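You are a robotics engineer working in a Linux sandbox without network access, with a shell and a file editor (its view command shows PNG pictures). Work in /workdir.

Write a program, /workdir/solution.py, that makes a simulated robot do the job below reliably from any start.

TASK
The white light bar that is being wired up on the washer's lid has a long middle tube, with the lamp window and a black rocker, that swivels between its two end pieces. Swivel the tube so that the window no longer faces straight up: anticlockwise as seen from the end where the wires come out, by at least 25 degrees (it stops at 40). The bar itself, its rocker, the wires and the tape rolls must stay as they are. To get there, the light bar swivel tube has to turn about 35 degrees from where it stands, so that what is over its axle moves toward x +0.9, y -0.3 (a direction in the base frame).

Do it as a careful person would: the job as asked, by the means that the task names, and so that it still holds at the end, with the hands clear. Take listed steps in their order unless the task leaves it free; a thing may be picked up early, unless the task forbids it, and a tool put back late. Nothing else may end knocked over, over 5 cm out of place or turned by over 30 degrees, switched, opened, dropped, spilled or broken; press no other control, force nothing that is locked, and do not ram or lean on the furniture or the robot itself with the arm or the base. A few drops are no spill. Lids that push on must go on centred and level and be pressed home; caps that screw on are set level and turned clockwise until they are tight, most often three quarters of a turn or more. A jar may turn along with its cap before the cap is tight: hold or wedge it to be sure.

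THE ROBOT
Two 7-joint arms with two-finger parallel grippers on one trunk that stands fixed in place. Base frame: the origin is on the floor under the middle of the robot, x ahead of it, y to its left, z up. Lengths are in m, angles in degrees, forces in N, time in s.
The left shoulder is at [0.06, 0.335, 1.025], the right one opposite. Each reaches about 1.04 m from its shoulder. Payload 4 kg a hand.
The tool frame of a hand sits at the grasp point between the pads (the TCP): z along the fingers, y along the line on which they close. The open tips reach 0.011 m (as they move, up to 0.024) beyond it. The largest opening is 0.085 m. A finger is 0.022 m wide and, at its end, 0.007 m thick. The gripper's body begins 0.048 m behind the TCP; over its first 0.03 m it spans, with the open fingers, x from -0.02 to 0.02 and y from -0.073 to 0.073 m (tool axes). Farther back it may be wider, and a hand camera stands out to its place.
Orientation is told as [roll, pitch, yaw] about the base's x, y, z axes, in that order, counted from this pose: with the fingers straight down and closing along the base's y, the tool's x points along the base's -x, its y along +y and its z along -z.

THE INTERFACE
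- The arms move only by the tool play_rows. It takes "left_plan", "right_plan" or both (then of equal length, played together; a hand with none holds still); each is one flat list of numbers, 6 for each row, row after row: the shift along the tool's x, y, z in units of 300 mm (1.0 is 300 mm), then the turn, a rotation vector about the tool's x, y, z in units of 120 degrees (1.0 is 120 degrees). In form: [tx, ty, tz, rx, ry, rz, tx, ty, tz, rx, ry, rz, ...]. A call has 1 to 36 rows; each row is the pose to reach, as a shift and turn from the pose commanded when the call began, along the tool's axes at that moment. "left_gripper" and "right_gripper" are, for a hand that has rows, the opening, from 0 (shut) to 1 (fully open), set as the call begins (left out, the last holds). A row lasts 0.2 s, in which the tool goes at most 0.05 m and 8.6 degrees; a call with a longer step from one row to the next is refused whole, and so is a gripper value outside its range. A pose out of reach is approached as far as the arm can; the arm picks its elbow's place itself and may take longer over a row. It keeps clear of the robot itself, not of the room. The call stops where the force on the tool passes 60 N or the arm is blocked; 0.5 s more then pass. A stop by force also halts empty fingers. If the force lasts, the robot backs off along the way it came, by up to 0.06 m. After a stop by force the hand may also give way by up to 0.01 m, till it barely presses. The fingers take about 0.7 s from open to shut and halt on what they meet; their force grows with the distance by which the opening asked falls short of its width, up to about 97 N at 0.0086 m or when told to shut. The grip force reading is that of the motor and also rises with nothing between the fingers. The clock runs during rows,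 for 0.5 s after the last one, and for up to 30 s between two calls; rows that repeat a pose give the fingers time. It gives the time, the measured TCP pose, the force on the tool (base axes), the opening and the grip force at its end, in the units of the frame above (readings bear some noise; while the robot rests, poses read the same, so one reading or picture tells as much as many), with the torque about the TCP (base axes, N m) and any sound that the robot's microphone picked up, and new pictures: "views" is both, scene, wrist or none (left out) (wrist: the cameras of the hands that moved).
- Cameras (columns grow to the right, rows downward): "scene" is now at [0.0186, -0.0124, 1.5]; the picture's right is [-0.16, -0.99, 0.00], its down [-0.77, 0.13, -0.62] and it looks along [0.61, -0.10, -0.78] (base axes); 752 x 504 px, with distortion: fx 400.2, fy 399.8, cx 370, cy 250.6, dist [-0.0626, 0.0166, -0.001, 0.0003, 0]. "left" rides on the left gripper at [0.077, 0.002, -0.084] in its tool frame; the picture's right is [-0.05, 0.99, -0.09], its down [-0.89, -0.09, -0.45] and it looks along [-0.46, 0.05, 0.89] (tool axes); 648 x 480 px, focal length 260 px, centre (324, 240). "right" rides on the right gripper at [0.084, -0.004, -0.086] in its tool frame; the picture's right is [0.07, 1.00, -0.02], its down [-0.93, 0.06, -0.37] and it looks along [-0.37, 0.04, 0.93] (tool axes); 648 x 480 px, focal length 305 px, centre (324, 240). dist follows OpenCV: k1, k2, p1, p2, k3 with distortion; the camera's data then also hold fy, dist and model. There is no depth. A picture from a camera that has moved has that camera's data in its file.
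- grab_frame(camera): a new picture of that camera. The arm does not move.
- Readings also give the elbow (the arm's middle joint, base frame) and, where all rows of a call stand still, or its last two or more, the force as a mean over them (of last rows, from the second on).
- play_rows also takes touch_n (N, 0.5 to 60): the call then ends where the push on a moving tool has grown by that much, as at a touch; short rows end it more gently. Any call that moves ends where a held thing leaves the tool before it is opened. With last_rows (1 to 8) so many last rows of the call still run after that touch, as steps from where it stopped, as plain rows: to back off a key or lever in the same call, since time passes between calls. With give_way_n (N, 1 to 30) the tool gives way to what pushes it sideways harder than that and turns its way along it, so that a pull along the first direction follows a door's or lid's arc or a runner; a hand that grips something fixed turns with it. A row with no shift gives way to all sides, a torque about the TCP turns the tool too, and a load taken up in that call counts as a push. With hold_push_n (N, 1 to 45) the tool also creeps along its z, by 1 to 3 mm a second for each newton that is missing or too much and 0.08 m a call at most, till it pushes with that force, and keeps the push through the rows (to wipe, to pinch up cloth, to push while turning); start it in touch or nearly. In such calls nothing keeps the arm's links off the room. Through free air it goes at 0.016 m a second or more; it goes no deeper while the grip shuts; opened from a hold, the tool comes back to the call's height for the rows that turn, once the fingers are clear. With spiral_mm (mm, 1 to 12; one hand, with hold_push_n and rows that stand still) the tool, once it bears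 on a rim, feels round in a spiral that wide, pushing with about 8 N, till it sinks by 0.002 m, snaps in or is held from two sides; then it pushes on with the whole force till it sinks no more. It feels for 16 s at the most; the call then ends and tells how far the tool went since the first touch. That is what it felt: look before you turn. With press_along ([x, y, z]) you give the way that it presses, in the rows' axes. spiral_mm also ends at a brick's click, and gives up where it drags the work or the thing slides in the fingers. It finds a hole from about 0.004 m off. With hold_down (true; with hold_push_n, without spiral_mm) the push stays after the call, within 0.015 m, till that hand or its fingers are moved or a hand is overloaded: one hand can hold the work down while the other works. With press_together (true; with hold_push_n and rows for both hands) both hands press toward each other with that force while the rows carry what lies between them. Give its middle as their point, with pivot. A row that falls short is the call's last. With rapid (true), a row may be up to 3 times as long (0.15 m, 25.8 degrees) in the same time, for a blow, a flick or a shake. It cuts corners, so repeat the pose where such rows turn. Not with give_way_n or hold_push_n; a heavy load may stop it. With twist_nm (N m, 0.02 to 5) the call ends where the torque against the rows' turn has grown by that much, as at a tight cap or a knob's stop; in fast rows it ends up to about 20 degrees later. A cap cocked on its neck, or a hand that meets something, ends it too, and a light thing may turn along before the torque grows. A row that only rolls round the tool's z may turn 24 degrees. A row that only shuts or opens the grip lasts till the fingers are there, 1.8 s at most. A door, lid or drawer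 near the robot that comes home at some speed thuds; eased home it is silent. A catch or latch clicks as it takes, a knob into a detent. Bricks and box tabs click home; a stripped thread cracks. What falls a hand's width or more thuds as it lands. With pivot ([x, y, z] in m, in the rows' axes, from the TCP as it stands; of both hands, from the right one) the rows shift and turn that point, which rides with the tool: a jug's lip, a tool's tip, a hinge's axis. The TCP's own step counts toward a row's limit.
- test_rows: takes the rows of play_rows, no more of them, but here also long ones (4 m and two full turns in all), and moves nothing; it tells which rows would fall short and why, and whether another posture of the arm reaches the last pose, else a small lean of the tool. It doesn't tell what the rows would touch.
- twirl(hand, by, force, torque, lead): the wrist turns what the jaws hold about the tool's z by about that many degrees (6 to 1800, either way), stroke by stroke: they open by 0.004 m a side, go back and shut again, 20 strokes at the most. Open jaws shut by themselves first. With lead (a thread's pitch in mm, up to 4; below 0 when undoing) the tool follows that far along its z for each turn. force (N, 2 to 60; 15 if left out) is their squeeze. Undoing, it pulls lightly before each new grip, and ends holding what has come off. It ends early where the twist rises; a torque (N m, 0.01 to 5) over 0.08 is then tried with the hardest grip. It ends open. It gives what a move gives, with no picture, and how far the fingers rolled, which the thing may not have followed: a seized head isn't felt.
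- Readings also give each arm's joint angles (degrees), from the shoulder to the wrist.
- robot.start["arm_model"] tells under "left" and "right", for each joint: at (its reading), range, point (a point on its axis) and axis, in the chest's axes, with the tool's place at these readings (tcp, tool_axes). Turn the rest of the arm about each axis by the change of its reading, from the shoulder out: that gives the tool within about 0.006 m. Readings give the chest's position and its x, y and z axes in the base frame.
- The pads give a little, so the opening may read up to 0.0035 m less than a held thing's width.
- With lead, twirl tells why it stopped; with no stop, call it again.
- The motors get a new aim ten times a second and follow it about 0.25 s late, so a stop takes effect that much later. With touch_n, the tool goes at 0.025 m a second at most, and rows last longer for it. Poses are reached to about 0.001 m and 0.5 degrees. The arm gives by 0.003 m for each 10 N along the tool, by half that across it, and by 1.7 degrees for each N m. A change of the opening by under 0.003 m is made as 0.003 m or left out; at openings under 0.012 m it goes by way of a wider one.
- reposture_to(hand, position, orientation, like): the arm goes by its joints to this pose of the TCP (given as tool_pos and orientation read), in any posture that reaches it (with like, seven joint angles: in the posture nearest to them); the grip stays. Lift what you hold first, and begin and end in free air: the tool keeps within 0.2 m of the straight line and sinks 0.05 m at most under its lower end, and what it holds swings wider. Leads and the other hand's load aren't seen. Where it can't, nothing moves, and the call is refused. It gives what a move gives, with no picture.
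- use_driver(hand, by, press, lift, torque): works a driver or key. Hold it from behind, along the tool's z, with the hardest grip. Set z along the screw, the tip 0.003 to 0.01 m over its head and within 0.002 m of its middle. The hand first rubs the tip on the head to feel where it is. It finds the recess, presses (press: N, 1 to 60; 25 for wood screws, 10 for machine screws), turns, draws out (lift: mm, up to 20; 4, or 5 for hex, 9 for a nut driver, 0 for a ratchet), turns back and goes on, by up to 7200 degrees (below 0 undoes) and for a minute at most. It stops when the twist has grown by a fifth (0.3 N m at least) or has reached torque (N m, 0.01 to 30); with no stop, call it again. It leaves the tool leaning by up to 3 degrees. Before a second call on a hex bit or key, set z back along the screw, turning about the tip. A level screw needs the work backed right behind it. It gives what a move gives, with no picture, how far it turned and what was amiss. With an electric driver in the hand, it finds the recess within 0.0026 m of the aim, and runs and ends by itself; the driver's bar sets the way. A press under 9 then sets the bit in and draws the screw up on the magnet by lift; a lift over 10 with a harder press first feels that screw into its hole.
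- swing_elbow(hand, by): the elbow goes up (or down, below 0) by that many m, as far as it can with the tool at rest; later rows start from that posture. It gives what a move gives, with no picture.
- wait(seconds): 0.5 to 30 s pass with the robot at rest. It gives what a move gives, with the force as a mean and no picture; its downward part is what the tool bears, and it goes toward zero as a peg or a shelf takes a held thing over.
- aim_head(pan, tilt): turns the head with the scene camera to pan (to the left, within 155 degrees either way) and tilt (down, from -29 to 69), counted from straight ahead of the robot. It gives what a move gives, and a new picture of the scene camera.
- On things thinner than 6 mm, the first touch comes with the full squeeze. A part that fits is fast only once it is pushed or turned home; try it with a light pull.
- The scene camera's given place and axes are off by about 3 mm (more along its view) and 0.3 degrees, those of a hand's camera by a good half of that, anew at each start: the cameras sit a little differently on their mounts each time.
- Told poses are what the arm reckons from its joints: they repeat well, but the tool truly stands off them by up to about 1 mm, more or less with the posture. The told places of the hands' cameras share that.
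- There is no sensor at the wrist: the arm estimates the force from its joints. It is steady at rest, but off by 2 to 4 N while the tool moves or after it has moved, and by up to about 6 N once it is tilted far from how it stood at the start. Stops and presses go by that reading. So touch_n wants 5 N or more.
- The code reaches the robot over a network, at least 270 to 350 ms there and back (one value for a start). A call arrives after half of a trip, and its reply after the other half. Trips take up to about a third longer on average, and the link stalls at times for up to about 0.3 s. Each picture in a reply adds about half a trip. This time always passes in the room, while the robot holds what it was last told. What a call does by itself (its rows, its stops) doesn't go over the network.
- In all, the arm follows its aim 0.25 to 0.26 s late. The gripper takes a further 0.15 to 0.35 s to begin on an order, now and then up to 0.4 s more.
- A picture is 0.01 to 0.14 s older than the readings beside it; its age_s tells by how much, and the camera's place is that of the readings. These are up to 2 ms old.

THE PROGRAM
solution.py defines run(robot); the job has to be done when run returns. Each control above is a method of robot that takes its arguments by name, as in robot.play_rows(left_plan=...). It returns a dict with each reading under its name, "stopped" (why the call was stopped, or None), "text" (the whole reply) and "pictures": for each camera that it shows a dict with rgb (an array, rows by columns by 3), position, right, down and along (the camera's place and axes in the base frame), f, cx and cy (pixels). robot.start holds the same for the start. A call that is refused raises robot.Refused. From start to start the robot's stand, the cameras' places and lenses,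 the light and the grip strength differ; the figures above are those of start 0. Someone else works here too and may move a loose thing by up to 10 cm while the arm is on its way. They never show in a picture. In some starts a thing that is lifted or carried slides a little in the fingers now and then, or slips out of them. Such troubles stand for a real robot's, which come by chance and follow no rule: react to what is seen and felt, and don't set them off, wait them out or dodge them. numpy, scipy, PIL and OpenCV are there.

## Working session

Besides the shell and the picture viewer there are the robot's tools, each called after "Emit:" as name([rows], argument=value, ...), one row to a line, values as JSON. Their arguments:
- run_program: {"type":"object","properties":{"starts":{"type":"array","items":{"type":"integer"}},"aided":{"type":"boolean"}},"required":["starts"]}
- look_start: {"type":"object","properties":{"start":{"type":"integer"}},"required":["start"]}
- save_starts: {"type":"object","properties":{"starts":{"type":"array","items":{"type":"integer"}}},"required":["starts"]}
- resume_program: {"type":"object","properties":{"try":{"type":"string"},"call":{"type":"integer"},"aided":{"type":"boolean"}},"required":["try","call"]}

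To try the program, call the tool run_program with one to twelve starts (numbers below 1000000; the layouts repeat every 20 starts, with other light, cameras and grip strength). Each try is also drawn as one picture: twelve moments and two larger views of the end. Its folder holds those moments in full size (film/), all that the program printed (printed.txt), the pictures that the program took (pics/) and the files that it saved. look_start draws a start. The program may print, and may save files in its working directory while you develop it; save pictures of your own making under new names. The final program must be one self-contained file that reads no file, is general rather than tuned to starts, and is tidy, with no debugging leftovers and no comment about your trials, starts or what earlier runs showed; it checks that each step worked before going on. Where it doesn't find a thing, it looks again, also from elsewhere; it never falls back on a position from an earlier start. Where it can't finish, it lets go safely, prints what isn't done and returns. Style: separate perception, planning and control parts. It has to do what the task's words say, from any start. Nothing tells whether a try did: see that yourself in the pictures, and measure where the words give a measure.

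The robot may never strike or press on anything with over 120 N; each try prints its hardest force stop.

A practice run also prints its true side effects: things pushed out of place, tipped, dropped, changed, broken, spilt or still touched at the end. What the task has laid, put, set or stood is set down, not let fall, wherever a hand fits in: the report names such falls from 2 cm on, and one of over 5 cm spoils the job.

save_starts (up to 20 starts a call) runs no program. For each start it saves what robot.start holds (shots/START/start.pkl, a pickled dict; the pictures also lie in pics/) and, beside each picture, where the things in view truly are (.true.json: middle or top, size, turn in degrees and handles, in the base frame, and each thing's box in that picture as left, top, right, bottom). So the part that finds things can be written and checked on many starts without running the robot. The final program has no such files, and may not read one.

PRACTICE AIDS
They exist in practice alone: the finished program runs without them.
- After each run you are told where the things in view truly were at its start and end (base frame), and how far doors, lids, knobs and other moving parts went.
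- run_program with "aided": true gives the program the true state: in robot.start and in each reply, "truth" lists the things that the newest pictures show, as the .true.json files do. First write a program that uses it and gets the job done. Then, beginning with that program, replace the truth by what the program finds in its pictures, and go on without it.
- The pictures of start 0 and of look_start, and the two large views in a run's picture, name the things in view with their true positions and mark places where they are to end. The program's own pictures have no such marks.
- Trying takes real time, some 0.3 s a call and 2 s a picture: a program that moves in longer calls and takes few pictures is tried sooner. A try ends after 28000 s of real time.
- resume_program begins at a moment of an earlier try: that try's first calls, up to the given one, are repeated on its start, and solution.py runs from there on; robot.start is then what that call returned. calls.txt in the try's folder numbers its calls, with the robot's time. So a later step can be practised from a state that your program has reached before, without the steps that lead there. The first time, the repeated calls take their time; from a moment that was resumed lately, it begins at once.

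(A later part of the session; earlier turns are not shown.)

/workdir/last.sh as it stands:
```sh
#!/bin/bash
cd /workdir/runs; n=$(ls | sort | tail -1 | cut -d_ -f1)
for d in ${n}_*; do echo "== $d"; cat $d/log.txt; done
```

```bash
cd /workdir && ./last.sh
```

```text
== 017_start103
locate [ 1.8 -0.7  1.5] sw -0.7/0.0 moved [0, 0, 0] pics 5 rolls {'black': 1, 'red': 5}
SHIFT (0.03, -0.07, 15)
REACH_ROUND FAILED
stroke False s-0.050 lean 47.5 -20..-2 gap 8 share 0.38  None -> [ 1.3 -0.8  1.5] sw -0.3/0.0 moved [0, 0, 0] [1, 4]
stroke True s-0.000 lean 42.5 -22..-5 gap 4 share 0.38 F 13 dep -16 sunk -0.2 pinch True 0.0003 38.2 -> [0.8 0.5 1.5] sw 17.0/16.6 moved [1, 0, 0] [0, 5]
stroke True s-0.000 lean 42.5 -22..-5 gap 4 share 0.38 F 12 dep -16 sunk 0.3 pinch True -0.0001 37.9 -> [0.8 0.5 1.5] sw 34.6/34.0 moved [1, 0, 0] [1, 5]
min q4 15.6 |q6| 12.0 elbow 103
== 017_start105
locate [-1.8 -1.2  1.6] sw -0.4/0.0 moved [0, 0, 0] pics 5 rolls {'black': 3, 'red': 5}
SHIFT (-0.045, 0, 0)
REACH_ROUND FAILED
stroke False s-0.000 lean 40.0 -10..8 gap 8 share 0.38  None -> [-1.2 -1.3  1.6] sw -0.3/0.0 moved [0, 0, 0] [3, 6]
stroke True s-0.000 lean 35.0 -18..-0 gap 7 share 0.38 F 10 dep -11 sunk -0.1 pinch True -0.0003 26.4 -> [-1.   0.9  1.6] sw 16.3/16.8 moved [2, 0, 0] [3, 6]
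stroke True s-0.000 lean 35.0 -20..-1 gap 7 share 0.38 F 9 dep -11 sunk 0.6 pinch True 0.0000 26.4 -> [-0.1  0.4  1.6] sw 39.8/40.0 moved [2, 0, 0] [2, 5]
min q4 17.9 |q6| 17.9 elbow 103
== 017_start114
locate [-1.6 -0.8  0.3] sw -0.4/0.0 moved [0, 0, 0] pics 5 rolls {'black': 2, 'red': 7}
SHIFT (0, -0.014, 0)
REACH_ROUND FAILED
stroke False s-0.005 lean 50.0 -12..6 gap 4 share 0.38  None -> [-2.1 -1.   0.3] sw 0.2/0.0 moved [0, 0, 0] [3, 8]
stroke True s-0.005 lean 50.0 -14..3 gap 3 share 0.38 F 16 dep -19 sunk 0.5 pinch True -0.0002 42.5 -> [-2.4  0.3  0.3] sw 17.1/18.0 moved [1, 0, 0] [3, 7]
stroke True s-0.005 lean 50.0 -14..3 gap 3 share 0.38 F 20 dep -22 sunk -0.3 pinch True 0.0005 42.8 -> [-1.1  0.7  0.3] sw 35.2/35.3 moved [2, 0, 0] [2, 7]
min q4 18.0 |q6| 4.2 elbow 111
== 017_start7
locate [-1.9 -0.9  1.4] sw -1.4/0.0 moved [0, 0, 0] pics 5 rolls {'black': 4, 'red': 6}
SHIFT (0.09, -0.01, -5)
min q4 32.7 |q6| 12.1 elbow 112
```

```bash
cd /workdir && cat src/a_perception.py src/b_planning.py src/c_control.py > solution.py && python3 -c "import solution" && (python3 -m pyflakes solution.py 2>/dev/null; awk 'length>100{print FILENAME": "FNR}' solution.py; sed -n '/^class Job/,$p' solution.py)
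```

```text
class Job:
    """Finds the bar, then turns its tube stroke by stroke until the pictures show it done."""

    def __init__(self, robot):
        self.hand = Hand(robot, SIDE)
        self.arm = Arm(robot.start, SIDE)
        self.lookouts = lookout_poses(self.arm, self.hand.aim.position[2])
        self.bar = None
        self.tape_rolls = {}
        self.push_share = PUSH_SHARE
        self.pads_slipped = False
        self.holding = False

    def look_at(self, bar, height, aside=0):
        self.hand.travel(viewing_pose(self.arm, bar, height, aside))
        return self.hand.look()

    def sightings(self):
        """Rough places of the bar, as seen from one lookout after the other."""
        for lookout in self.lookouts * 2:
            if self.hand.reposture(lookout):
                view = self.hand.look()
                bar = spot_bar(view, view.position + 0.45 * view.axes[2])
                if bar:
                    yield bar

    def measure(self, bar):
        """Close in on a roughly known bar until two pairs of views agree on it."""
        before = None
        for _ in range(5):
            height = NEAR_VIEW if before else FAR_VIEW
            views = [self.look_at(bar, height, aside) for aside in (35, 0)]
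            seen = [find_bar(view, bar) for view in views]
            if not any(seen):
                break
            found = triangulate_bar(views, seen) if all(seen) else None
            if found:
                for view in views:
                    self.tape_rolls.update(find_tape_rolls(view, found))
                if before and np.linalg.norm(found.centre - before.centre) < 0.004:
                    return found
            before, bar = found, found or seen[1] or seen[0]
        self.hand.travel(viewing_pose(self.arm, bar, WIDE_VIEW))
        return None

    def locate(self):
        self.bar = next(filter(None, map(self.measure, self.sightings())), None)
        if self.bar is None:
            raise NotDone("the light bar was not found")

    def inspect(self):
        """Measure the bar's place and swivel anew, following it if it has been moved."""
        for height in (FAR_VIEW, WIDE_VIEW, FAR_VIEW, WIDE_VIEW):
            view = self.look_at(self.bar, NEAR_VIEW)
            found = find_bar(view, self.bar)
            if found and np.linalg.norm(found.centre - self.bar.centre) < 0.015:
                self.bar = updated(self.bar, found)
                self.tape_rolls.update(find_tape_rolls(view, found))
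                return
            self.bar = found or find_bar(self.look_at(self.bar, height), self.bar) or self.bar
        raise NotDone("the light bar is no longer to be seen")

    def reach_round(self, stroke):
        """Lower the open fingers astride the tube; tells whether they got there freely."""
        return (still_there(self.hand.look(), self.bar)
                and self.hand.move(stroke.pose(stroke.first), 0.004, touch_n=9))

    def pinch(self, stroke):
        """Close on the tube until it is squeezed enough; tells whether it is held."""
        self.holding = True
        for short in (0.005, 0.009):
            self.hand.set_opening(stroke.width - short)
            if abs(self.hand.read("width") - stroke.width) > 0.004:
                return False
            if self.hand.read("finger_force") >= SQUEEZE:
                break
        return True

    def press_and_roll(self, stroke):
        """Roll the held tube while pressing the bar onto the lid; tells whether it was rolled."""
        def aims(rolls, depths):
            return [self.arm.pressed(stroke.pose(roll), depth)
                    for roll, depth in np.broadcast(rolls, depths)]

        hand, trial = self.hand, 0.01
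        push = self.push_share * min(hand.read("finger_force"), SQUEEZE)
        unloaded = hand.read("contact_force")[2]
        if not hand.play(aims(stroke.first, trial * np.array([0.3, 0.6, 1, 1, 1]))):
            return False
        borne = hand.read("contact_force")[2] - unloaded
        if borne < 3:
            hand.play(aims(stroke.first, [trial / 2, 0]))
            return False
        depth = min(trial * push / borne, DEEPEST_PRESS)
        if not hand.play(aims(stroke.first, np.linspace(trial, depth, 4))
                         + aims(np.linspace(stroke.first, stroke.last, 12), depth)):
            return False
        sunk = stroke.pose(stroke.last).position[2] - hand.measured().position[2]
        self.pads_slipped = sunk > 0.0015
        rest = max(sunk, 0)  # easing off any farther would lift the bar
        return hand.play(aims(stroke.last, [*np.linspace(depth, rest, 5), rest]))

    def let_go(self, stroke):
        """Open the fingers a little and draw them out along the tube's sides."""
        hand = self.hand
        for extra in (0.0, 0.004):
            hand.set_opening(stroke.opening + extra)
            if hand.read("width") > stroke.width + 0.004:
                break
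        else:
            raise NotDone("the fingers do not open")
        self.holding = False
        outward = unit(np.cross(hand.aim.axes[:, 1], self.bar.along))
        hand.travel(Pose(hand.aim.position + outward * RETREAT, hand.aim.axes), 0.008)

    def make_stroke(self, stroke):
        """Grip, roll and let go; tells whether the hand rolled with the tube in its grip."""
        self.hand.set_opening(stroke.opening)
        self.hand.travel(stroke.pose(stroke.first, HOVER), 0.012)
        try:
            return self.reach_round(stroke) and self.pinch(stroke) and self.press_and_roll(stroke)
        finally:
            self.let_go(stroke)
            self.hand.travel(viewing_pose(self.arm, self.bar, NEAR_VIEW))
            self.hand.set_opening(0.085)

    def swivel(self):
        """Make strokes until the tube is round, adapting the push where it lags the hand."""
        for _ in range(MOST_STROKES):
            if self.bar.swivel >= ENOUGH_SWIVEL:
                break
            stroke = plan_stroke(self.arm, self.bar, self.tape_rolls.values())
            rolled = self.make_stroke(stroke)
            self.inspect()
            if rolled and self.bar.swivel - stroke.bar.swivel < 0.6 * (stroke.last - stroke.first):
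                self.push_share *= 0.8 if self.pads_slipped else 1.35
        if self.bar.swivel < LEAST_SWIVEL + 2:
            raise NotDone("the tube does not turn far enough")

    def clear_hand(self):
        if self.bar and not self.holding:
            self.hand.move(Pose(self.hand.aim.position + UP * 0.08 - self.bar.along * 0.08,
                                self.hand.aim.axes))


def run(robot):
    job = Job(robot)
    try:
        job.locate()
        job.swivel()
        print(f"Done: the window is turned by {job.bar.swivel:.1f} degrees.")
    except (NotDone, robot.Refused) as reason:
        state = f"last seen at {job.bar.swivel:.1f} degrees" if job.bar else "untouched"
        print(f"Not done: swivelling the tube ({state}), because {reason}.")
    job.clear_hand()
```

Emit:
run_program(starts=[200,201,202,203,204,205,206,207,208,209])

```text
start 200: the program ran to its end; ended at 119 s after 56 calls; force stops 0; side effects: none; picture: runs/018_start200/film.png
truly, at the start (base frame, m): light bar swivel tube middle [0.842, 0.084, 0.829], turned to -0.0 degrees (shut -40.0, open 40.0); multimeter dial middle [0.293, -0.202, 0.854], turned to 0.0 degrees (shut 0.0, open 120.0); black meter probe middle [0.433, -0.129, 0.821], turned -84.0 degrees; multimeter middle [0.291, -0.186, 0.83], turned -84.0 degrees; red meter probe middle [0.436, -0.167, 0.821], turned -84.0 degrees; black wire offcut middle [0.411, -0.24, 0.815]; red wire offcut middle [0.471, -0.248, 0.815]; red test lead middle [0.515, -0.257, 0.816]; white cable offcut middle [0.548, -0.227, 0.816]; black test lead middle [0.521, -0.26, 0.816]
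truly, at the end (base frame, m): light bar swivel tube middle [0.842, 0.084, 0.829], turned to -35.1 degrees (shut -40.0, open 40.0); second black tape strip middle [0.764, 0.02, 0.824], its own corners [[0.733, 0.033, 0.814], [0.798, 0.031, 0.815], [0.797, 0.032, 0.833], [0.733, 0.033, 0.834]], 12% lying open; black insulating tape roll middle [0.764, 0.047, 0.824], turned -9.0 degrees; first black tape strip middle [0.746, 0.068, 0.824], its own corners [[0.779, 0.08, 0.814], [0.731, 0.037, 0.814], [0.73, 0.037, 0.834], [0.779, 0.08, 0.833]], 12% lying open; spin tub lid middle [0.863, -0.17, 0.807], turned to -0.0 degrees (shut 0.0, open 104.0); light bar middle [0.841, 0.084, 0.828], turned -109.0 degrees; first red tape strip middle [0.894, 0.058, 0.823], its own corners [[0.895, 0.092, 0.815], [0.908, 0.027, 0.814], [0.909, 0.027, 0.832], [0.9, 0.093, 0.832]], 13% lying open; red insulating tape roll middle [0.916, 0.056, 0.824], turned -65.0 degrees; light bar rocker switch middle [0.86, 0.113, 0.839], turned to -12.0 degrees (shut -12.0, open 12.0); second red tape strip middle [0.936, 0.048, 0.823], its own corners [[0.912, 0.027, 0.814], [0.934, 0.081, 0.814], [0.934, 0.081, 0.832], [0.912, 0.026, 0.832]], 10% lying open; wash tub lid middle [0.834, 0.166, 0.807], turned to -0.0 degrees (shut 0.0, open 104.0); wash selector dial middle [1.065, -0.021, 0.832], turned to 0.0 degrees (shut -90.0, open 90.0); red lamp lead middle [0.869, 0.2, 0.816]; black lamp lead middle [0.83, 0.211, 0.815]; spin timer dial middle [1.078, -0.151, 0.832], turned to 0.0 degrees (shut 0.0, open 270.0); white cable offcut middle [0.548, -0.227, 0.816]
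truly, parts that move: light bar swivel tube turns from -40 (shut) to 40 (open) degrees: -0 at the start, -35.1 to -0 on the way, -35.1 at the end; multimeter dial turns from 0 (shut) to 120 (open) degrees: 0 at the start, 0 to 0 on the way, 0 at the end; spin tub lid turns from 0 (shut) to 104 (open) degrees: -0 at the start, -0 to -0 on the way, -0 at the end; light bar rocker switch turns from -12 (shut) to 12 (open) degrees: -12 at the start, -12 to -12 on the way, -12 at the end; wash tub lid turns from 0 (shut) to 104 (open) degrees: -0 at the start, -0 to -0 on the way, -0 at the end; wash selector dial turns from -90 (shut) to 90 (open) degrees: 0 at the start, 0 to 0 on the way, 0 at the end; spin timer dial turns from 0 (shut) to 270 (open) degrees: 0 at the start, 0 to 0 on the way, 0 at the end
Done: the window is turned by 35.0 degrees.

start 201: the program ran to its end; ended at 86 s after 41 calls; force stops 0; side effects: none; picture: runs/018_start201/film.png
truly, at the start (base frame, m): light bar swivel tube middle [0.868, -0.052, 0.828], turned to -0.0 degrees (shut -40.0, open 40.0); multimeter dial middle [0.273, -0.233, 0.853], turned to 0.0 degrees (shut 0.0, open 120.0); red meter probe middle [0.423, -0.225, 0.821], turned -95.0 degrees; black meter probe middle [0.426, -0.187, 0.821], turned -95.0 degrees; black wire offcut middle [0.383, -0.292, 0.814]; multimeter middle [0.274, -0.217, 0.829], turned -95.0 degrees; red wire offcut middle [0.441, -0.311, 0.814]; red test lead middle [0.482, -0.328, 0.816]; black test lead middle [0.488, -0.332, 0.816]; white cable offcut middle [0.521, -0.305, 0.816]
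truly, at the end (base frame, m): light bar swivel tube middle [0.867, -0.051, 0.828], turned to -35.3 degrees (shut -40.0, open 40.0); second black tape strip middle [0.78, -0.101, 0.823], its own corners [[0.751, -0.082, 0.813], [0.814, -0.095, 0.813], [0.815, -0.094, 0.832], [0.752, -0.082, 0.833]], 11% lying open; black insulating tape roll middle [0.785, -0.074, 0.824], turned -20.0 degrees; first black tape strip middle [0.771, -0.05, 0.824], its own corners [[0.805, -0.045, 0.813], [0.75, -0.078, 0.814], [0.75, -0.078, 0.833], [0.806, -0.045, 0.833]], 11% lying open; light bar middle [0.867, -0.051, 0.827], turned -120.0 degrees; spin tub lid middle [0.842, -0.307, 0.806], turned to -0.0 degrees (shut 0.0, open 104.0); first red tape strip middle [0.916, -0.087, 0.823], its own corners [[0.933, -0.056, 0.814], [0.924, -0.12, 0.814], [0.924, -0.12, 0.832], [0.933, -0.056, 0.832]], 9% lying open; red insulating tape roll middle [0.937, -0.093, 0.823], turned -75.0 degrees; light bar rocker switch middle [0.89, -0.025, 0.838], turned to -12.0 degrees (shut -12.0, open 12.0); second red tape strip middle [0.955, -0.105, 0.823], its own corners [[0.926, -0.122, 0.814], [0.959, -0.072, 0.814], [0.959, -0.072, 0.832], [0.926, -0.122, 0.832]], 10% lying open; wash tub lid middle [0.876, 0.03, 0.806], turned to -0.0 degrees (shut 0.0, open 104.0); wash selector dial middle [1.069, -0.197, 0.831], turned to 0.0 degrees (shut -90.0, open 90.0); red lamp lead middle [0.915, 0.059, 0.815]; black lamp lead middle [0.88, 0.077, 0.815]; spin timer dial middle [1.058, -0.328, 0.831], turned to 0.0 degrees (shut 0.0, open 270.0); white cable offcut middle [0.521, -0.305, 0.816]
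truly, parts that move: light bar swivel tube turns from -40 (shut) to 40 (open) degrees: -0 at the start, -35.4 to -0 on the way, -35.3 at the end; multimeter dial turns from 0 (shut) to 120 (open) degrees: 0 at the start, 0 to 0 on the way, 0 at the end; light bar rocker switch turns from -12 (shut) to 12 (open) degrees: -12 at the start, -12 to -12 on the way, -12 at the end; spin tub lid turns from 0 (shut) to 104 (open) degrees: -0 at the start, -0 to -0 on the way, -0 at the end; wash tub lid turns from 0 (shut) to 104 (open) degrees: -0 at the start, -0 to -0 on the way, -0 at the end; wash selector dial turns from -90 (shut) to 90 (open) degrees: 0 at the start, 0 to 0 on the way, 0 at the end; spin timer dial turns from 0 (shut) to 270 (open) degrees: 0 at the start, 0 to 0 on the way, 0 at the end
Done: the window is turned by 35.7 degrees.

start 202: the program ran to its end; ended at 94 s after 41 calls; force stops 0; side effects: none; picture: runs/018_start202/film.png
truly, at the start (base frame, m): light bar swivel tube middle [0.823, -0.042, 0.814], turned to -0.0 degrees (shut -40.0, open 40.0); red meter probe middle [0.402, -0.267, 0.807], turned -88.0 degrees; black meter probe middle [0.401, -0.23, 0.807], turned -88.0 degrees; white cable offcut middle [0.512, -0.334, 0.802]; red wire offcut middle [0.434, -0.35, 0.801]; red test lead middle [0.477, -0.362, 0.802]; black test lead middle [0.483, -0.365, 0.802]; black wire offcut middle [0.374, -0.339, 0.801]; multimeter middle [0.258, -0.278, 0.815], turned -88.0 degrees; second black tape strip middle [0.741, -0.1, 0.809], its own corners [[0.711, -0.085, 0.8], [0.774, -0.089, 0.8], [0.774, -0.089, 0.819], [0.711, -0.085, 0.819]], 9% lying open; first black tape strip middle [0.727, -0.053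, 0.809], its own corners [[0.759, -0.042, 0.8], [0.71, -0.082, 0.8], [0.71, -0.082, 0.819], [0.759, -0.042, 0.819]], 8% lying open; black insulating tape roll middle [0.743, -0.073, 0.809], turned -13.0 degrees; red cable wire middle [0.777, 0.123, 0.801]
truly, at the end (base frame, m): light bar swivel tube middle [0.821, -0.041, 0.814], turned to -37.2 degrees (shut -40.0, open 40.0); second black tape strip middle [0.741, -0.1, 0.809], its own corners [[0.711, -0.085, 0.8], [0.774, -0.089, 0.8], [0.774, -0.089, 0.819], [0.711, -0.085, 0.819]], 9% lying open; black insulating tape roll middle [0.743, -0.073, 0.809], turned -13.0 degrees; first black tape strip middle [0.727, -0.053, 0.809], its own corners [[0.759, -0.042, 0.8], [0.71, -0.082, 0.8], [0.71, -0.082, 0.819], [0.759, -0.042, 0.819]], 8% lying open; spin tub lid middle [0.829, -0.296, 0.792], turned to -0.0 degrees (shut 0.0, open 104.0); light bar middle [0.821, -0.04, 0.813], turned -113.0 degrees; first red tape strip middle [0.875, -0.07, 0.809], its own corners [[0.888, -0.037, 0.8], [0.886, -0.101, 0.8], [0.886, -0.101, 0.818], [0.888, -0.037, 0.818]], 10% lying open; red insulating tape roll middle [0.895, -0.073, 0.809], turned -68.0 degrees; light bar rocker switch middle [0.842, -0.012, 0.824], turned to -12.0 degrees (shut -12.0, open 12.0); second red tape strip middle [0.913, -0.082, 0.809], its own corners [[0.888, -0.102, 0.8], [0.913, -0.05, 0.8], [0.913, -0.05, 0.818], [0.888, -0.102, 0.818]], 9% lying open; wash tub lid middle [0.82, 0.041, 0.792], turned to -0.0 degrees (shut 0.0, open 104.0); wash selector dial middle [1.039, -0.159, 0.817], turned to 0.0 degrees (shut -90.0, open 90.0); red lamp lead middle [0.855, 0.073, 0.801]; black lamp lead middle [0.818, 0.087, 0.801]; white cable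 offcut middle [0.512, -0.334, 0.802]; spin timer dial middle [1.044, -0.289, 0.817], turned to 0.0 degrees (shut 0.0, open 270.0)
truly, parts that move: light bar swivel tube turns from -40 (shut) to 40 (open) degrees: -0 at the start, -37.3 to -0 on the way, -37.2 at the end; light bar rocker switch turns from -12 (shut) to 12 (open) degrees: -12 at the start, -12 to -12 on the way, -12 at the end; wash tub lid turns from 0 (shut) to 104 (open) degrees: -0 at the start, -0 to -0 on the way, -0 at the end; spin tub lid turns from 0 (shut) to 104 (open) degrees: -0 at the start, -0 to -0 on the way, -0 at the end; wash selector dial turns from -90 (shut) to 90 (open) degrees: 0 at the start, 0 to 0 on the way, 0 at the end; spin timer dial turns from 0 (shut) to 270 (open) degrees: 0 at the start, 0 to 0 on the way, 0 at the end
Done: the window is turned by 36.3 degrees.

start 203: the program ran to its end; ended at 86 s after 39 calls; force stops 0; side effects: none; picture: runs/018_start203/film.png
truly, at the start (base frame, m): light bar swivel tube middle [0.859, 0.045, 0.722], turned to -0.0 degrees (shut -40.0, open 40.0); multimeter dial middle [0.37, -0.194, 0.744], turned to 0.0 degrees (shut 0.0, open 120.0); multimeter middle [0.369, -0.18, 0.723], turned -86.0 degrees; red meter probe middle [0.497, -0.166, 0.715], turned -86.0 degrees; black meter probe middle [0.495, -0.133, 0.715], turned -86.0 degrees; black wire offcut middle [0.473, -0.23, 0.71]; red wire offcut middle [0.526, -0.238, 0.71]; red test lead middle [0.564, -0.247, 0.711]; black test lead middle [0.569, -0.25, 0.711]; white cable offcut middle [0.594, -0.222, 0.711]; red cable wire middle [0.814, 0.189, 0.71]
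truly, at the end (base frame, m): light bar swivel tube middle [0.86, 0.046, 0.722], turned to -34.9 degrees (shut -40.0, open 40.0); second black tape strip middle [0.789, -0.008, 0.717], its own corners [[0.762, 0.004, 0.709], [0.818, 0.002, 0.709], [0.818, 0.002, 0.726], [0.762, 0.004, 0.726]], 9% lying open; black insulating tape roll middle [0.79, 0.015, 0.717], turned -11.0 degrees; spin tub lid middle [0.872, -0.178, 0.703], turned to -0.0 degrees (shut 0.0, open 104.0); first black tape strip middle [0.775, 0.033, 0.717], its own corners [[0.804, 0.043, 0.709], [0.761, 0.006, 0.709], [0.761, 0.006, 0.726], [0.804, 0.043, 0.726]], 8% lying open; light bar middle [0.86, 0.046, 0.721], turned -111.0 degrees; first red tape strip middle [0.906, 0.022, 0.717], its own corners [[0.916, 0.051, 0.709], [0.917, -0.005, 0.709], [0.917, -0.005, 0.725], [0.916, 0.051, 0.725]], 10% lying open; red insulating tape roll middle [0.924, 0.02, 0.717], turned -66.0 degrees; light bar rocker switch middle [0.877, 0.071, 0.731], turned to -12.0 degrees (shut -12.0, open 12.0); second red tape strip middle [0.94, 0.012, 0.717], its own corners [[0.919, -0.006, 0.709], [0.939, 0.041, 0.709], [0.939, 0.041, 0.725], [0.919, -0.006, 0.725]], 9% lying open; wash tub lid middle [0.854, 0.118, 0.703], turned to -0.0 degrees (shut 0.0, open 104.0); white cable offcut middle [0.594, -0.222, 0.711]; wash selector dial middle [1.053, -0.051, 0.725], turned to 0.0 degrees (shut -90.0, open 90.0); spin timer dial middle [1.061, -0.166, 0.725], turned to 0.0 degrees (shut 0.0, open 270.0); red lamp lead middle [0.885, 0.147, 0.711]; black lamp lead middle [0.852, 0.158, 0.71]
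truly, parts that move: light bar swivel tube turns from -40 (shut) to 40 (open) degrees: -0 at the start, -34.9 to -0 on the way, -34.9 at the end; multimeter dial turns from 0 (shut) to 120 (open) degrees: 0 at the start, 0 to 0 on the way, 0 at the end; light bar rocker switch turns from -12 (shut) to 12 (open) degrees: -12 at the start, -12 to -12 on the way, -12 at the end; wash tub lid turns from 0 (shut) to 104 (open) degrees: -0 at the start, -0 to -0 on the way, -0 at the end; spin tub lid turns from 0 (shut) to 104 (open) degrees: -0 at the start, -0 to -0 on the way, -0 at the end; wash timer dial turns from 0 (shut) to 300 (open) degrees: 0 at the start, 0 to 0 on the way, 0 at the end; wash selector dial turns from -90 (shut) to 90 (open) degrees: 0 at the start, 0 to 0 on the way, 0 at the end; spin timer dial turns from 0 (shut) to 270 (open) degrees: 0 at the start, 0 to 0 on the way, 0 at the end
Done: the window is turned by 34.7 degrees.

start 204: the program ran to its end; ended at 86 s after 39 calls; force stops 0; side effects: none; picture: runs/018_start204/film.png
truly, at the start (base frame, m): light bar swivel tube middle [0.842, -0.115, 0.732], turned to -0.0 degrees (shut -40.0, open 40.0); red meter probe middle [0.45, -0.269, 0.725], turned -95.0 degrees; red wire offcut middle [0.461, -0.345, 0.719]; red test lead middle [0.498, -0.361, 0.721]; white cable offcut middle [0.532, -0.34, 0.721]; black meter probe middle [0.453, -0.236, 0.725], turned -95.0 degrees; black test lead middle [0.503, -0.364, 0.721]; black wire offcut middle [0.41, -0.329, 0.719]; multimeter dial middle [0.312, -0.276, 0.754], turned to 0.0 degrees (shut 0.0, open 120.0); multimeter middle [0.313, -0.262, 0.733], turned -95.0 degrees
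truly, at the end (base frame, m): light bar swivel tube middle [0.841, -0.116, 0.732], turned to -36.2 degrees (shut -40.0, open 40.0); second black tape strip middle [0.763, -0.157, 0.728], its own corners [[0.738, -0.141, 0.719], [0.792, -0.151, 0.719], [0.792, -0.151, 0.736], [0.738, -0.141, 0.736]], 9% lying open; black insulating tape roll middle [0.768, -0.135, 0.727], turned -20.0 degrees; spin tub lid middle [0.818, -0.342, 0.712], turned to -0.0 degrees (shut 0.0, open 104.0); first black tape strip middle [0.755, -0.115, 0.728], its own corners [[0.785, -0.11, 0.719], [0.738, -0.139, 0.719], [0.738, -0.139, 0.736], [0.785, -0.11, 0.736]], 9% lying open; light bar middle [0.841, -0.116, 0.731], turned -120.0 degrees; first red tape strip middle [0.886, -0.147, 0.727], its own corners [[0.905, -0.127, 0.72], [0.892, -0.175, 0.719], [0.892, -0.175, 0.735], [0.905, -0.127, 0.736]], 9% lying open; red insulating tape roll middle [0.903, -0.152, 0.727], turned -75.0 degrees; light bar rocker switch middle [0.862, -0.093, 0.741], turned to -12.0 degrees (shut -12.0, open 12.0); second red tape strip middle [0.918, -0.161, 0.727], its own corners [[0.893, -0.176, 0.719], [0.92, -0.133, 0.719], [0.92, -0.133, 0.735], [0.893, -0.176, 0.735]], 9% lying open; wash tub lid middle [0.848, -0.042, 0.712], turned to -0.0 degrees (shut 0.0, open 104.0); white cable offcut middle [0.532, -0.34, 0.721]; wash selector dial middle [1.02, -0.244, 0.734], turned to 0.0 degrees (shut -90.0, open 90.0); spin timer dial middle [1.01, -0.361, 0.734], turned to 0.0 degrees (shut 0.0, open 270.0); red lamp lead middle [0.884, -0.018, 0.72]; black lamp lead middle [0.853, -0.001, 0.72]
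truly, parts that move: light bar swivel tube turns from -40 (shut) to 40 (open) degrees: -0 at the start, -36.2 to -0 on the way, -36.2 at the end; multimeter dial turns from 0 (shut) to 120 (open) degrees: 0 at the start, 0 to 0 on the way, 0 at the end; light bar rocker switch turns from -12 (shut) to 12 (open) degrees: -12 at the start, -12 to -12 on the way, -12 at the end; wash tub lid turns from 0 (shut) to 104 (open) degrees: -0 at the start, -0 to -0 on the way, -0 at the end; spin tub lid turns from 0 (shut) to 104 (open) degrees: -0 at the start, -0 to -0 on the way, -0 at the end; wash selector dial turns from -90 (shut) to 90 (open) degrees: 0 at the start, 0 to 0 on the way, 0 at the end; wash timer dial turns from 0 (shut) to 300 (open) degrees: 0 at the start, 0 to 0 on the way, 0 at the end; spin timer dial turns from 0 (shut) to 270 (open) degrees: 0 at the start, 0 to 0 on the way, 0 at the end
Done: the window is turned by 35.7 degrees.

start 205: the program ran to its end; ended at 90 s after 41 calls; force stops 0; side effects: none; picture: runs/018_start205/film.png
truly, at the start (base frame, m): light bar swivel tube middle [0.875, -0.087, 0.723], turned to -0.0 degrees (shut -40.0, open 40.0); multimeter dial middle [0.359, -0.232, 0.744], turned to 0.0 degrees (shut 0.0, open 120.0); red meter probe middle [0.492, -0.228, 0.717], turned -96.0 degrees; black meter probe middle [0.495, -0.195, 0.717], turned -96.0 degrees; black wire offcut middle [0.452, -0.285, 0.711]; red wire offcut middle [0.502, -0.302, 0.711]; multimeter middle [0.36, -0.218, 0.724], turned -96.0 degrees; red test lead middle [0.537, -0.318, 0.712]; black test lead middle [0.542, -0.321, 0.712]; white cable offcut middle [0.571, -0.299, 0.712]
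truly, at the end (base frame, m): light bar swivel tube middle [0.875, -0.088, 0.723], turned to -34.8 degrees (shut -40.0, open 40.0); second black tape strip middle [0.798, -0.126, 0.719], its own corners [[0.774, -0.109, 0.711], [0.827, -0.121, 0.711], [0.827, -0.121, 0.727], [0.774, -0.109, 0.727]], 9% lying open; black insulating tape roll middle [0.803, -0.104, 0.719], turned -21.0 degrees; spin tub lid middle [0.848, -0.306, 0.704], turned to -0.0 degrees (shut 0.0, open 104.0); first black tape strip middle [0.791, -0.085, 0.719], its own corners [[0.82, -0.081, 0.711], [0.774, -0.108, 0.711], [0.774, -0.108, 0.727], [0.82, -0.081, 0.727]], 9% lying open; light bar middle [0.875, -0.088, 0.722], turned -121.0 degrees; first red tape strip middle [0.917, -0.119, 0.719], its own corners [[0.936, -0.099, 0.711], [0.922, -0.146, 0.711], [0.922, -0.146, 0.726], [0.936, -0.099, 0.726]], 10% lying open; red insulating tape roll middle [0.933, -0.124, 0.718], turned -76.0 degrees; light bar rocker switch middle [0.896, -0.066, 0.732], turned to -12.0 degrees (shut -12.0, open 12.0); second red tape strip middle [0.947, -0.133, 0.719], its own corners [[0.923, -0.146, 0.711], [0.951, -0.106, 0.711], [0.951, -0.106, 0.726], [0.923, -0.146, 0.726]], 9% lying open; wash tub lid middle [0.883, -0.016, 0.704], turned to -0.0 degrees (shut 0.0, open 104.0); white cable offcut middle [0.571, -0.299, 0.712]; wash selector dial middle [1.045, -0.215, 0.725], turned to 0.0 degrees (shut -90.0, open 90.0); spin timer dial middle [1.033, -0.328, 0.725], turned to 0.0 degrees (shut 0.0, open 270.0); red lamp lead middle [0.918, 0.006, 0.712]; black lamp lead middle [0.888, 0.023, 0.711]
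truly, parts that move: light bar swivel tube turns from -40 (shut) to 40 (open) degrees: -0 at the start, -35 to -0 on the way, -34.8 at the end; multimeter dial turns from 0 (shut) to 120 (open) degrees: 0 at the start, 0 to 0 on the way, 0 at the end; light bar rocker switch turns from -12 (shut) to 12 (open) degrees: -12 at the start, -12 to -12 on the way, -12 at the end; wash tub lid turns from 0 (shut) to 104 (open) degrees: -0 at the start, -0 to -0 on the way, -0 at the end; spin tub lid turns from 0 (shut) to 104 (open) degrees: -0 at the start, -0 to -0 on the way, -0 at the end; wash selector dial turns from -90 (shut) to 90 (open) degrees: 0 at the start, 0 to 0 on the way, 0 at the end; wash timer dial turns from 0 (shut) to 300 (open) degrees: 0 at the start, 0 to 0 on the way, 0 at the end; spin timer dial turns from 0 (shut) to 270 (open) degrees: 0 at the start, 0 to 0 on the way, 0 at the end
Done: the window is turned by 35.1 degrees.

start 206: the program ran to its end; ended at 88 s after 41 calls; force stops 0; side effects: none; picture: runs/018_start206/film.png
truly, at the start (base frame, m): light bar swivel tube middle [0.816, 0.067, 0.817], turned to 0.0 degrees (shut -40.0, open 40.0); red meter probe middle [0.419, -0.187, 0.809], turned -83.0 degrees; black meter probe middle [0.415, -0.15, 0.809], turned -83.0 degrees; multimeter dial middle [0.281, -0.224, 0.841], turned to 0.0 degrees (shut 0.0, open 120.0); black wire offcut middle [0.397, -0.259, 0.803]; red wire offcut middle [0.457, -0.265, 0.803]; multimeter middle [0.279, -0.209, 0.818], turned -83.0 degrees; red test lead middle [0.499, -0.274, 0.805]; white cable offcut middle [0.532, -0.244, 0.805]; black test lead middle [0.505, -0.276, 0.805]; red cable wire middle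 [0.756, 0.225, 0.804]; first black tape strip middle [0.734, 0.037, 0.812], its own corners [[0.766, 0.047, 0.803], [0.72, 0.007, 0.803], [0.72, 0.008, 0.822], [0.766, 0.047, 0.821]], 11% lying open
truly, at the end (base frame, m): light bar swivel tube middle [0.816, 0.068, 0.817], turned to -36.7 degrees (shut -40.0, open 40.0); second black tape strip middle [0.75, -0.008, 0.813], its own corners [[0.72, 0.006, 0.804], [0.781, 0.004, 0.803], [0.781, 0.005, 0.822], [0.72, 0.006, 0.822]], 11% lying open; black insulating tape roll middle [0.751, 0.018, 0.813], turned -11.0 degrees; first black tape strip middle [0.734, 0.037, 0.812], its own corners [[0.766, 0.047, 0.803], [0.72, 0.007, 0.803], [0.72, 0.008, 0.822], [0.766, 0.047, 0.821]], 11% lying open; spin tub lid middle [0.84, -0.181, 0.795], turned to -0.0 degrees (shut 0.0, open 104.0); light bar middle [0.816, 0.068, 0.816], turned -107.0 degrees; first red tape strip middle [0.868, 0.043, 0.812], its own corners [[0.884, 0.07, 0.803], [0.881, 0.015, 0.803], [0.881, 0.015, 0.821], [0.884, 0.07, 0.821]], 8% lying open; red insulating tape roll middle [0.888, 0.042, 0.812], turned -63.0 degrees; light bar rocker switch middle [0.833, 0.097, 0.827], turned to -12.0 degrees (shut -12.0, open 12.0); second red tape strip middle [0.905, 0.035, 0.812], its own corners [[0.882, 0.015, 0.803], [0.902, 0.066, 0.803], [0.902, 0.066, 0.821], [0.882, 0.015, 0.821]], 10% lying open; wash tub lid middle [0.804, 0.148, 0.795], turned to -0.0 degrees (shut 0.0, open 104.0); wash selector dial middle [1.035, -0.03, 0.82], turned to 0.0 degrees (shut -90.0, open 90.0); red lamp lead middle [0.838, 0.182, 0.804]; black lamp lead middle [0.8, 0.193, 0.804]; spin timer dial middle [1.05, -0.158, 0.82], turned to 0.0 degrees (shut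 0.0, open 270.0); white cable offcut middle [0.532, -0.244, 0.805]
truly, parts that move: light bar swivel tube turns from -40 (shut) to 40 (open) degrees: 0 at the start, -36.7 to 0 on the way, -36.7 at the end; multimeter dial turns from 0 (shut) to 120 (open) degrees: 0 at the start, 0 to 0 on the way, 0 at the end; spin tub lid turns from 0 (shut) to 104 (open) degrees: -0 at the start, -0 to -0 on the way, -0 at the end; light bar rocker switch turns from -12 (shut) to 12 (open) degrees: -12 at the start, -12 to -12 on the way, -12 at the end; wash tub lid turns from 0 (shut) to 104 (open) degrees: -0 at the start, -0 to -0 on the way, -0 at the end; wash selector dial turns from -90 (shut) to 90 (open) degrees: 0 at the start, 0 to 0 on the way, 0 at the end; spin timer dial turns from 0 (shut) to 270 (open) degrees: 0 at the start, 0 to 0 on the way, 0 at the end
Done: the window is turned by 36.3 degrees.

start 207: the program ran to its end; ended at 114 s after 54 calls; force stops 0; side effects: none; picture: runs/018_start207/film.png
truly, at the start (base frame, m): light bar swivel tube middle [0.879, 0.034, 0.729], turned to -0.0 degrees (shut -40.0, open 40.0); red meter probe middle [0.511, -0.161, 0.722], turned -88.0 degrees; black meter probe middle [0.511, -0.128, 0.722], turned -88.0 degrees; multimeter dial middle [0.377, -0.184, 0.751], turned to 0.0 degrees (shut 0.0, open 120.0); black wire offcut middle [0.479, -0.224, 0.717]; red wire offcut middle [0.531, -0.235, 0.717]; red test lead middle [0.569, -0.246, 0.718]; white cable offcut middle [0.6, -0.222, 0.718]; black test lead middle [0.574, -0.249, 0.718]; multimeter middle [0.376, -0.17, 0.73], turned -88.0 degrees; second black tape strip middle [0.806, -0.017, 0.724], its own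 corners [[0.779, -0.003, 0.716], [0.835, -0.008, 0.716], [0.835, -0.008, 0.733], [0.779, -0.003, 0.733]], 9% lying open; first black tape strip middle [0.794, 0.025, 0.724], its own corners [[0.823, 0.034, 0.716], [0.779, -0.001, 0.716], [0.778, -0.001, 0.733], [0.823, 0.034, 0.733]], 8% lying open; black insulating tape roll middle [0.808, 0.007, 0.724], turned -13.0 degrees
truly, at the end (base frame, m): light bar swivel tube middle [0.877, 0.035, 0.729], turned to -35.3 degrees (shut -40.0, open 40.0); second black tape strip middle [0.806, -0.017, 0.724], its own corners [[0.779, -0.003, 0.716], [0.835, -0.008, 0.716], [0.835, -0.008, 0.733], [0.779, -0.003, 0.733]], 9% lying open; black insulating tape roll middle [0.808, 0.007, 0.724], turned -13.0 degrees; spin tub lid middle [0.881, -0.191, 0.709], turned to -0.0 degrees (shut 0.0, open 104.0); first black tape strip middle [0.794, 0.025, 0.724], its own corners [[0.823, 0.034, 0.716], [0.779, -0.001, 0.716], [0.778, -0.001, 0.733], [0.823, 0.034, 0.733]], 8% lying open; light bar middle [0.877, 0.036, 0.728], turned -113.0 degrees; first red tape strip middle [0.925, 0.008, 0.724], its own corners [[0.937, 0.037, 0.716], [0.934, -0.02, 0.716], [0.934, -0.02, 0.732], [0.937, 0.037, 0.732]], 10% lying open; red insulating tape roll middle [0.943, 0.005, 0.724], turned -68.0 degrees; light bar rocker switch middle [0.895, 0.06, 0.738], turned to -12.0 degrees (shut -12.0, open 12.0); second red tape strip middle [0.959, -0.003, 0.724], its own corners [[0.936, -0.02, 0.716], [0.959, 0.026, 0.716], [0.959, 0.026, 0.732], [0.936, -0.02, 0.732]], 10% lying open; wash tub lid middle [0.877, 0.107, 0.709], turned to -0.0 degrees (shut 0.0, open 104.0); wash selector dial middle [1.069, -0.072, 0.731], turned to 0.0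 degrees (shut -90.0, open 90.0); white cable offcut middle [0.6, -0.222, 0.718]; spin timer dial middle [1.072, -0.188, 0.731], turned to 0.0 degrees (shut 0.0, open 270.0); red lamp lead middle [0.908, 0.136, 0.718]; black lamp lead middle [0.876, 0.149, 0.717]
truly, parts that move: light bar swivel tube turns from -40 (shut) to 40 (open) degrees: -0 at the start, -35.3 to 0.1 on the way, -35.3 at the end; multimeter dial turns from 0 (shut) to 120 (open) degrees: 0 at the start, 0 to 0 on the way, 0 at the end; light bar rocker switch turns from -12 (shut) to 12 (open) degrees: -12 at the start, -12 to -12 on the way, -12 at the end; wash tub lid turns from 0 (shut) to 104 (open) degrees: -0 at the start, -0 to -0 on the way, -0 at the end; spin tub lid turns from 0 (shut) to 104 (open) degrees: -0 at the start, -0 to -0 on the way, -0 at the end; wash selector dial turns from -90 (shut) to 90 (open) degrees: 0 at the start, 0 to 0 on the way, 0 at the end; wash timer dial turns from 0 (shut) to 300 (open) degrees: 0 at the start, 0 to 0 on the way, 0 at the end; spin timer dial turns from 0 (shut) to 270 (open) degrees: 0 at the start, 0 to 0 on the way, 0 at the end
Done: the window is turned by 35.1 degrees.

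start 208: the program ran to its end; ended at 89 s after 41 calls; force stops 0; side effects: none; picture: runs/018_start208/film.png
truly, at the start (base frame, m): light bar swivel tube middle [0.888, -0.008, 0.735], turned to -0.0 degrees (shut -40.0, open 40.0); multimeter dial middle [0.377, -0.198, 0.757], turned to 0.0 degrees (shut 0.0, open 120.0); multimeter middle [0.377, -0.184, 0.736], turned -91.0 degrees; red meter probe middle [0.509, -0.183, 0.729], turned -91.0 degrees; black wire offcut middle [0.476, -0.244, 0.723]; black meter probe middle [0.509, -0.15, 0.729], turned -91.0 degrees; red wire offcut middle [0.528, -0.257, 0.723]; red test lead middle [0.565, -0.27, 0.725]; black test lead middle [0.57, -0.273, 0.725]; white cable offcut middle [0.597, -0.248, 0.724]; first black tape strip middle [0.802, -0.012, 0.731], its own corners [[0.832, -0.005, 0.723], [0.786, -0.038, 0.723], [0.786, -0.038, 0.739], [0.832, -0.005, 0.739]], 8% lying open; red cable wire middle [0.857, 0.139, 0.724]; black insulating tape roll middle [0.816, -0.031, 0.731], turned -16.0 degrees; second black tape strip middle [0.813, -0.054, 0.731], its own corners [[0.787, -0.039, 0.723], [0.842, -0.047, 0.723], [0.842, -0.047, 0.739], [0.786, -0.04, 0.739]], 9% lying open
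truly, at the end (base frame, m): light bar swivel tube middle [0.888, -0.008, 0.735], turned to -34.6 degrees (shut -40.0, open 40.0); second black tape strip middle [0.813, -0.054, 0.731], its own corners [[0.787, -0.039, 0.723], [0.842, -0.047, 0.723], [0.842, -0.047, 0.739], [0.786, -0.04, 0.739]], 9% lying open; black insulating tape roll middle [0.816, -0.031, 0.731], turned -16.0 degrees; spin tub lid middle [0.878, -0.232, 0.716], turned to -0.0 degrees (shut 0.0, open 104.0); first black tape strip middle [0.802, -0.012, 0.731], its own corners [[0.832, -0.005, 0.723], [0.786, -0.038, 0.723], [0.786, -0.038, 0.739], [0.832, -0.005, 0.739]], 8% lying open; light bar middle [0.888, -0.008, 0.734], turned -116.0 degrees; first red tape strip middle [0.932, -0.036, 0.73], its own corners [[0.945, -0.008, 0.723], [0.94, -0.064, 0.723], [0.94, -0.064, 0.738], [0.945, -0.008, 0.738]], 10% lying open; red insulating tape roll middle [0.95, -0.04, 0.73], turned -71.0 degrees; light bar rocker switch middle [0.907, 0.016, 0.745], turned to -12.0 degrees (shut -12.0, open 12.0); second red tape strip middle [0.965, -0.049, 0.73], its own corners [[0.942, -0.065, 0.723], [0.967, -0.02, 0.723], [0.967, -0.02, 0.738], [0.942, -0.065, 0.738]], 10% lying open; wash tub lid middle [0.89, 0.065, 0.716], turned to -0.0 degrees (shut 0.0, open 104.0); wash selector dial middle [1.071, -0.123, 0.738], turned to 0.0 degrees (shut -90.0, open 90.0); white cable offcut middle [0.597, -0.248, 0.724]; spin timer dial middle [1.068, -0.239, 0.738], turned to 0.0 degrees (shut 0.0, open 270.0); red lamp lead middle [0.924, 0.091, 0.724]; black lamp lead middle [0.891, 0.105, 0.724]
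truly, parts that move: light bar swivel tube turns from -40 (shut) to 40 (open) degrees: -0 at the start, -34.6 to -0 on the way, -34.6 at the end; multimeter dial turns from 0 (shut) to 120 (open) degrees: 0 at the start, 0 to 0 on the way, 0 at the end; light bar rocker switch turns from -12 (shut) to 12 (open) degrees: -12 at the start, -12 to -12 on the way, -12 at the end; wash tub lid turns from 0 (shut) to 104 (open) degrees: -0 at the start, -0 to -0 on the way, -0 at the end; spin tub lid turns from 0 (shut) to 104 (open) degrees: -0 at the start, -0 to -0 on the way, -0 at the end; wash selector dial turns from -90 (shut) to 90 (open) degrees: 0 at the start, 0 to 0 on the way, 0 at the end; wash timer dial turns from 0 (shut) to 300 (open) degrees: 0 at the start, 0 to 0 on the way, 0 at the end; spin timer dial turns from 0 (shut) to 270 (open) degrees: 0 at the start, 0 to 0 on the way, 0 at the end
Done: the window is turned by 34.5 degrees.

start 209: the program ran to its end; ended at 90 s after 41 calls; force stops 0; side effects: none; picture: runs/018_start209/film.png
truly, at the start (base frame, m): light bar swivel tube middle [0.835, -0.048, 0.737], turned to -0.0 degrees (shut -40.0, open 40.0); red meter probe middle [0.438, -0.209, 0.73], turned -94.0 degrees; black meter probe middle [0.44, -0.175, 0.73], turned -94.0 degrees; white cable offcut middle [0.527, -0.28, 0.726]; red test lead middle [0.493, -0.301, 0.726]; red wire offcut middle [0.456, -0.286, 0.724]; black test lead middle [0.498, -0.304, 0.726]; black wire offcut middle [0.404, -0.27, 0.724]; multimeter dial middle [0.305, -0.219, 0.759], turned to 0.0 degrees (shut 0.0, open 120.0); multimeter middle [0.306, -0.204, 0.738], turned -94.0 degrees; first black tape strip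 middle [0.748, -0.048, 0.732], its own corners [[0.778, -0.042, 0.724], [0.73, -0.073, 0.724], [0.73, -0.073, 0.741], [0.778, -0.042, 0.741]], 8% lying open; red cable wire middle [0.81, 0.104, 0.725]; black insulating tape roll middle [0.76, -0.068, 0.732], turned -19.0 degrees; second black tape strip middle [0.756, -0.092, 0.732], its own corners [[0.73, -0.075, 0.724], [0.787, -0.086, 0.724], [0.787, -0.086, 0.741], [0.73, -0.076, 0.741]], 9% lying open
truly, at the end (base frame, m): light bar swivel tube middle [0.834, -0.048, 0.737], turned to -36.3 degrees (shut -40.0, open 40.0); second black tape strip middle [0.756, -0.092, 0.732], its own corners [[0.73, -0.075, 0.724], [0.787, -0.086, 0.724], [0.787, -0.086, 0.741], [0.73, -0.076, 0.741]], 9% lying open; black insulating tape roll middle [0.76, -0.068, 0.732], turned -19.0 degrees; spin tub lid middle [0.815, -0.276, 0.717], turned to -0.0 degrees (shut 0.0, open 104.0); first black tape strip middle [0.748, -0.048, 0.732], its own corners [[0.778, -0.042, 0.724], [0.73, -0.073, 0.724], [0.73, -0.073, 0.741], [0.778, -0.042, 0.741]], 8% lying open; light bar middle [0.834, -0.048, 0.736], turned -119.0 degrees; first red tape strip middle [0.879, -0.079, 0.732], its own corners [[0.893, -0.05, 0.724], [0.885, -0.108, 0.724], [0.885, -0.108, 0.74], [0.893, -0.05, 0.74]], 10% lying open; red insulating tape roll middle [0.897, -0.083, 0.732], turned -74.0 degrees; light bar rocker switch middle [0.855, -0.025, 0.746], turned to -12.0 degrees (shut -12.0, open 12.0); second red tape strip middle [0.912, -0.093, 0.732], its own corners [[0.887, -0.108, 0.724], [0.915, -0.064, 0.724], [0.915, -0.064, 0.74], [0.887, -0.108, 0.74]], 9% lying open; wash tub lid middle [0.84, 0.026, 0.717], turned to -0.0 degrees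 (shut 0.0, open 104.0); wash selector dial middle [1.017, -0.174, 0.739], turned to 0.0 degrees (shut -90.0, open 90.0); white cable offcut middle [0.527, -0.28, 0.726]; spin timer dial middle [1.008, -0.292, 0.739], turned to 0.0 degrees (shut 0.0, open 270.0); red lamp lead middle [0.876, 0.051, 0.725]; black lamp lead middle [0.844, 0.067, 0.725]
truly, parts that move: light bar swivel tube turns from -40 (shut) to 40 (open) degrees: -0 at the start, -36.3 to 0.1 on the way, -36.3 at the end; multimeter dial turns from 0 (shut) to 120 (open) degrees: 0 at the start, 0 to 0 on the way, 0 at the end; light bar rocker switch turns from -12 (shut) to 12 (open) degrees: -12 at the start, -12 to -12 on the way, -12 at the end; spin tub lid turns from 0 (shut) to 104 (open) degrees: -0 at the start, -0 to -0 on the way, -0 at the end; wash tub lid turns from 0 (shut) to 104 (open) degrees: -0 at the start, -0 to -0 on the way, -0 at the end; wash selector dial turns from -90 (shut) to 90 (open) degrees: 0 at the start, 0 to 0 on the way, 0 at the end; spin timer dial turns from 0 (shut) to 270 (open) degrees: 0 at the start, 0 to 0 on the way, 0 at the end
Done: the window is turned by 35.9 degrees.
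```

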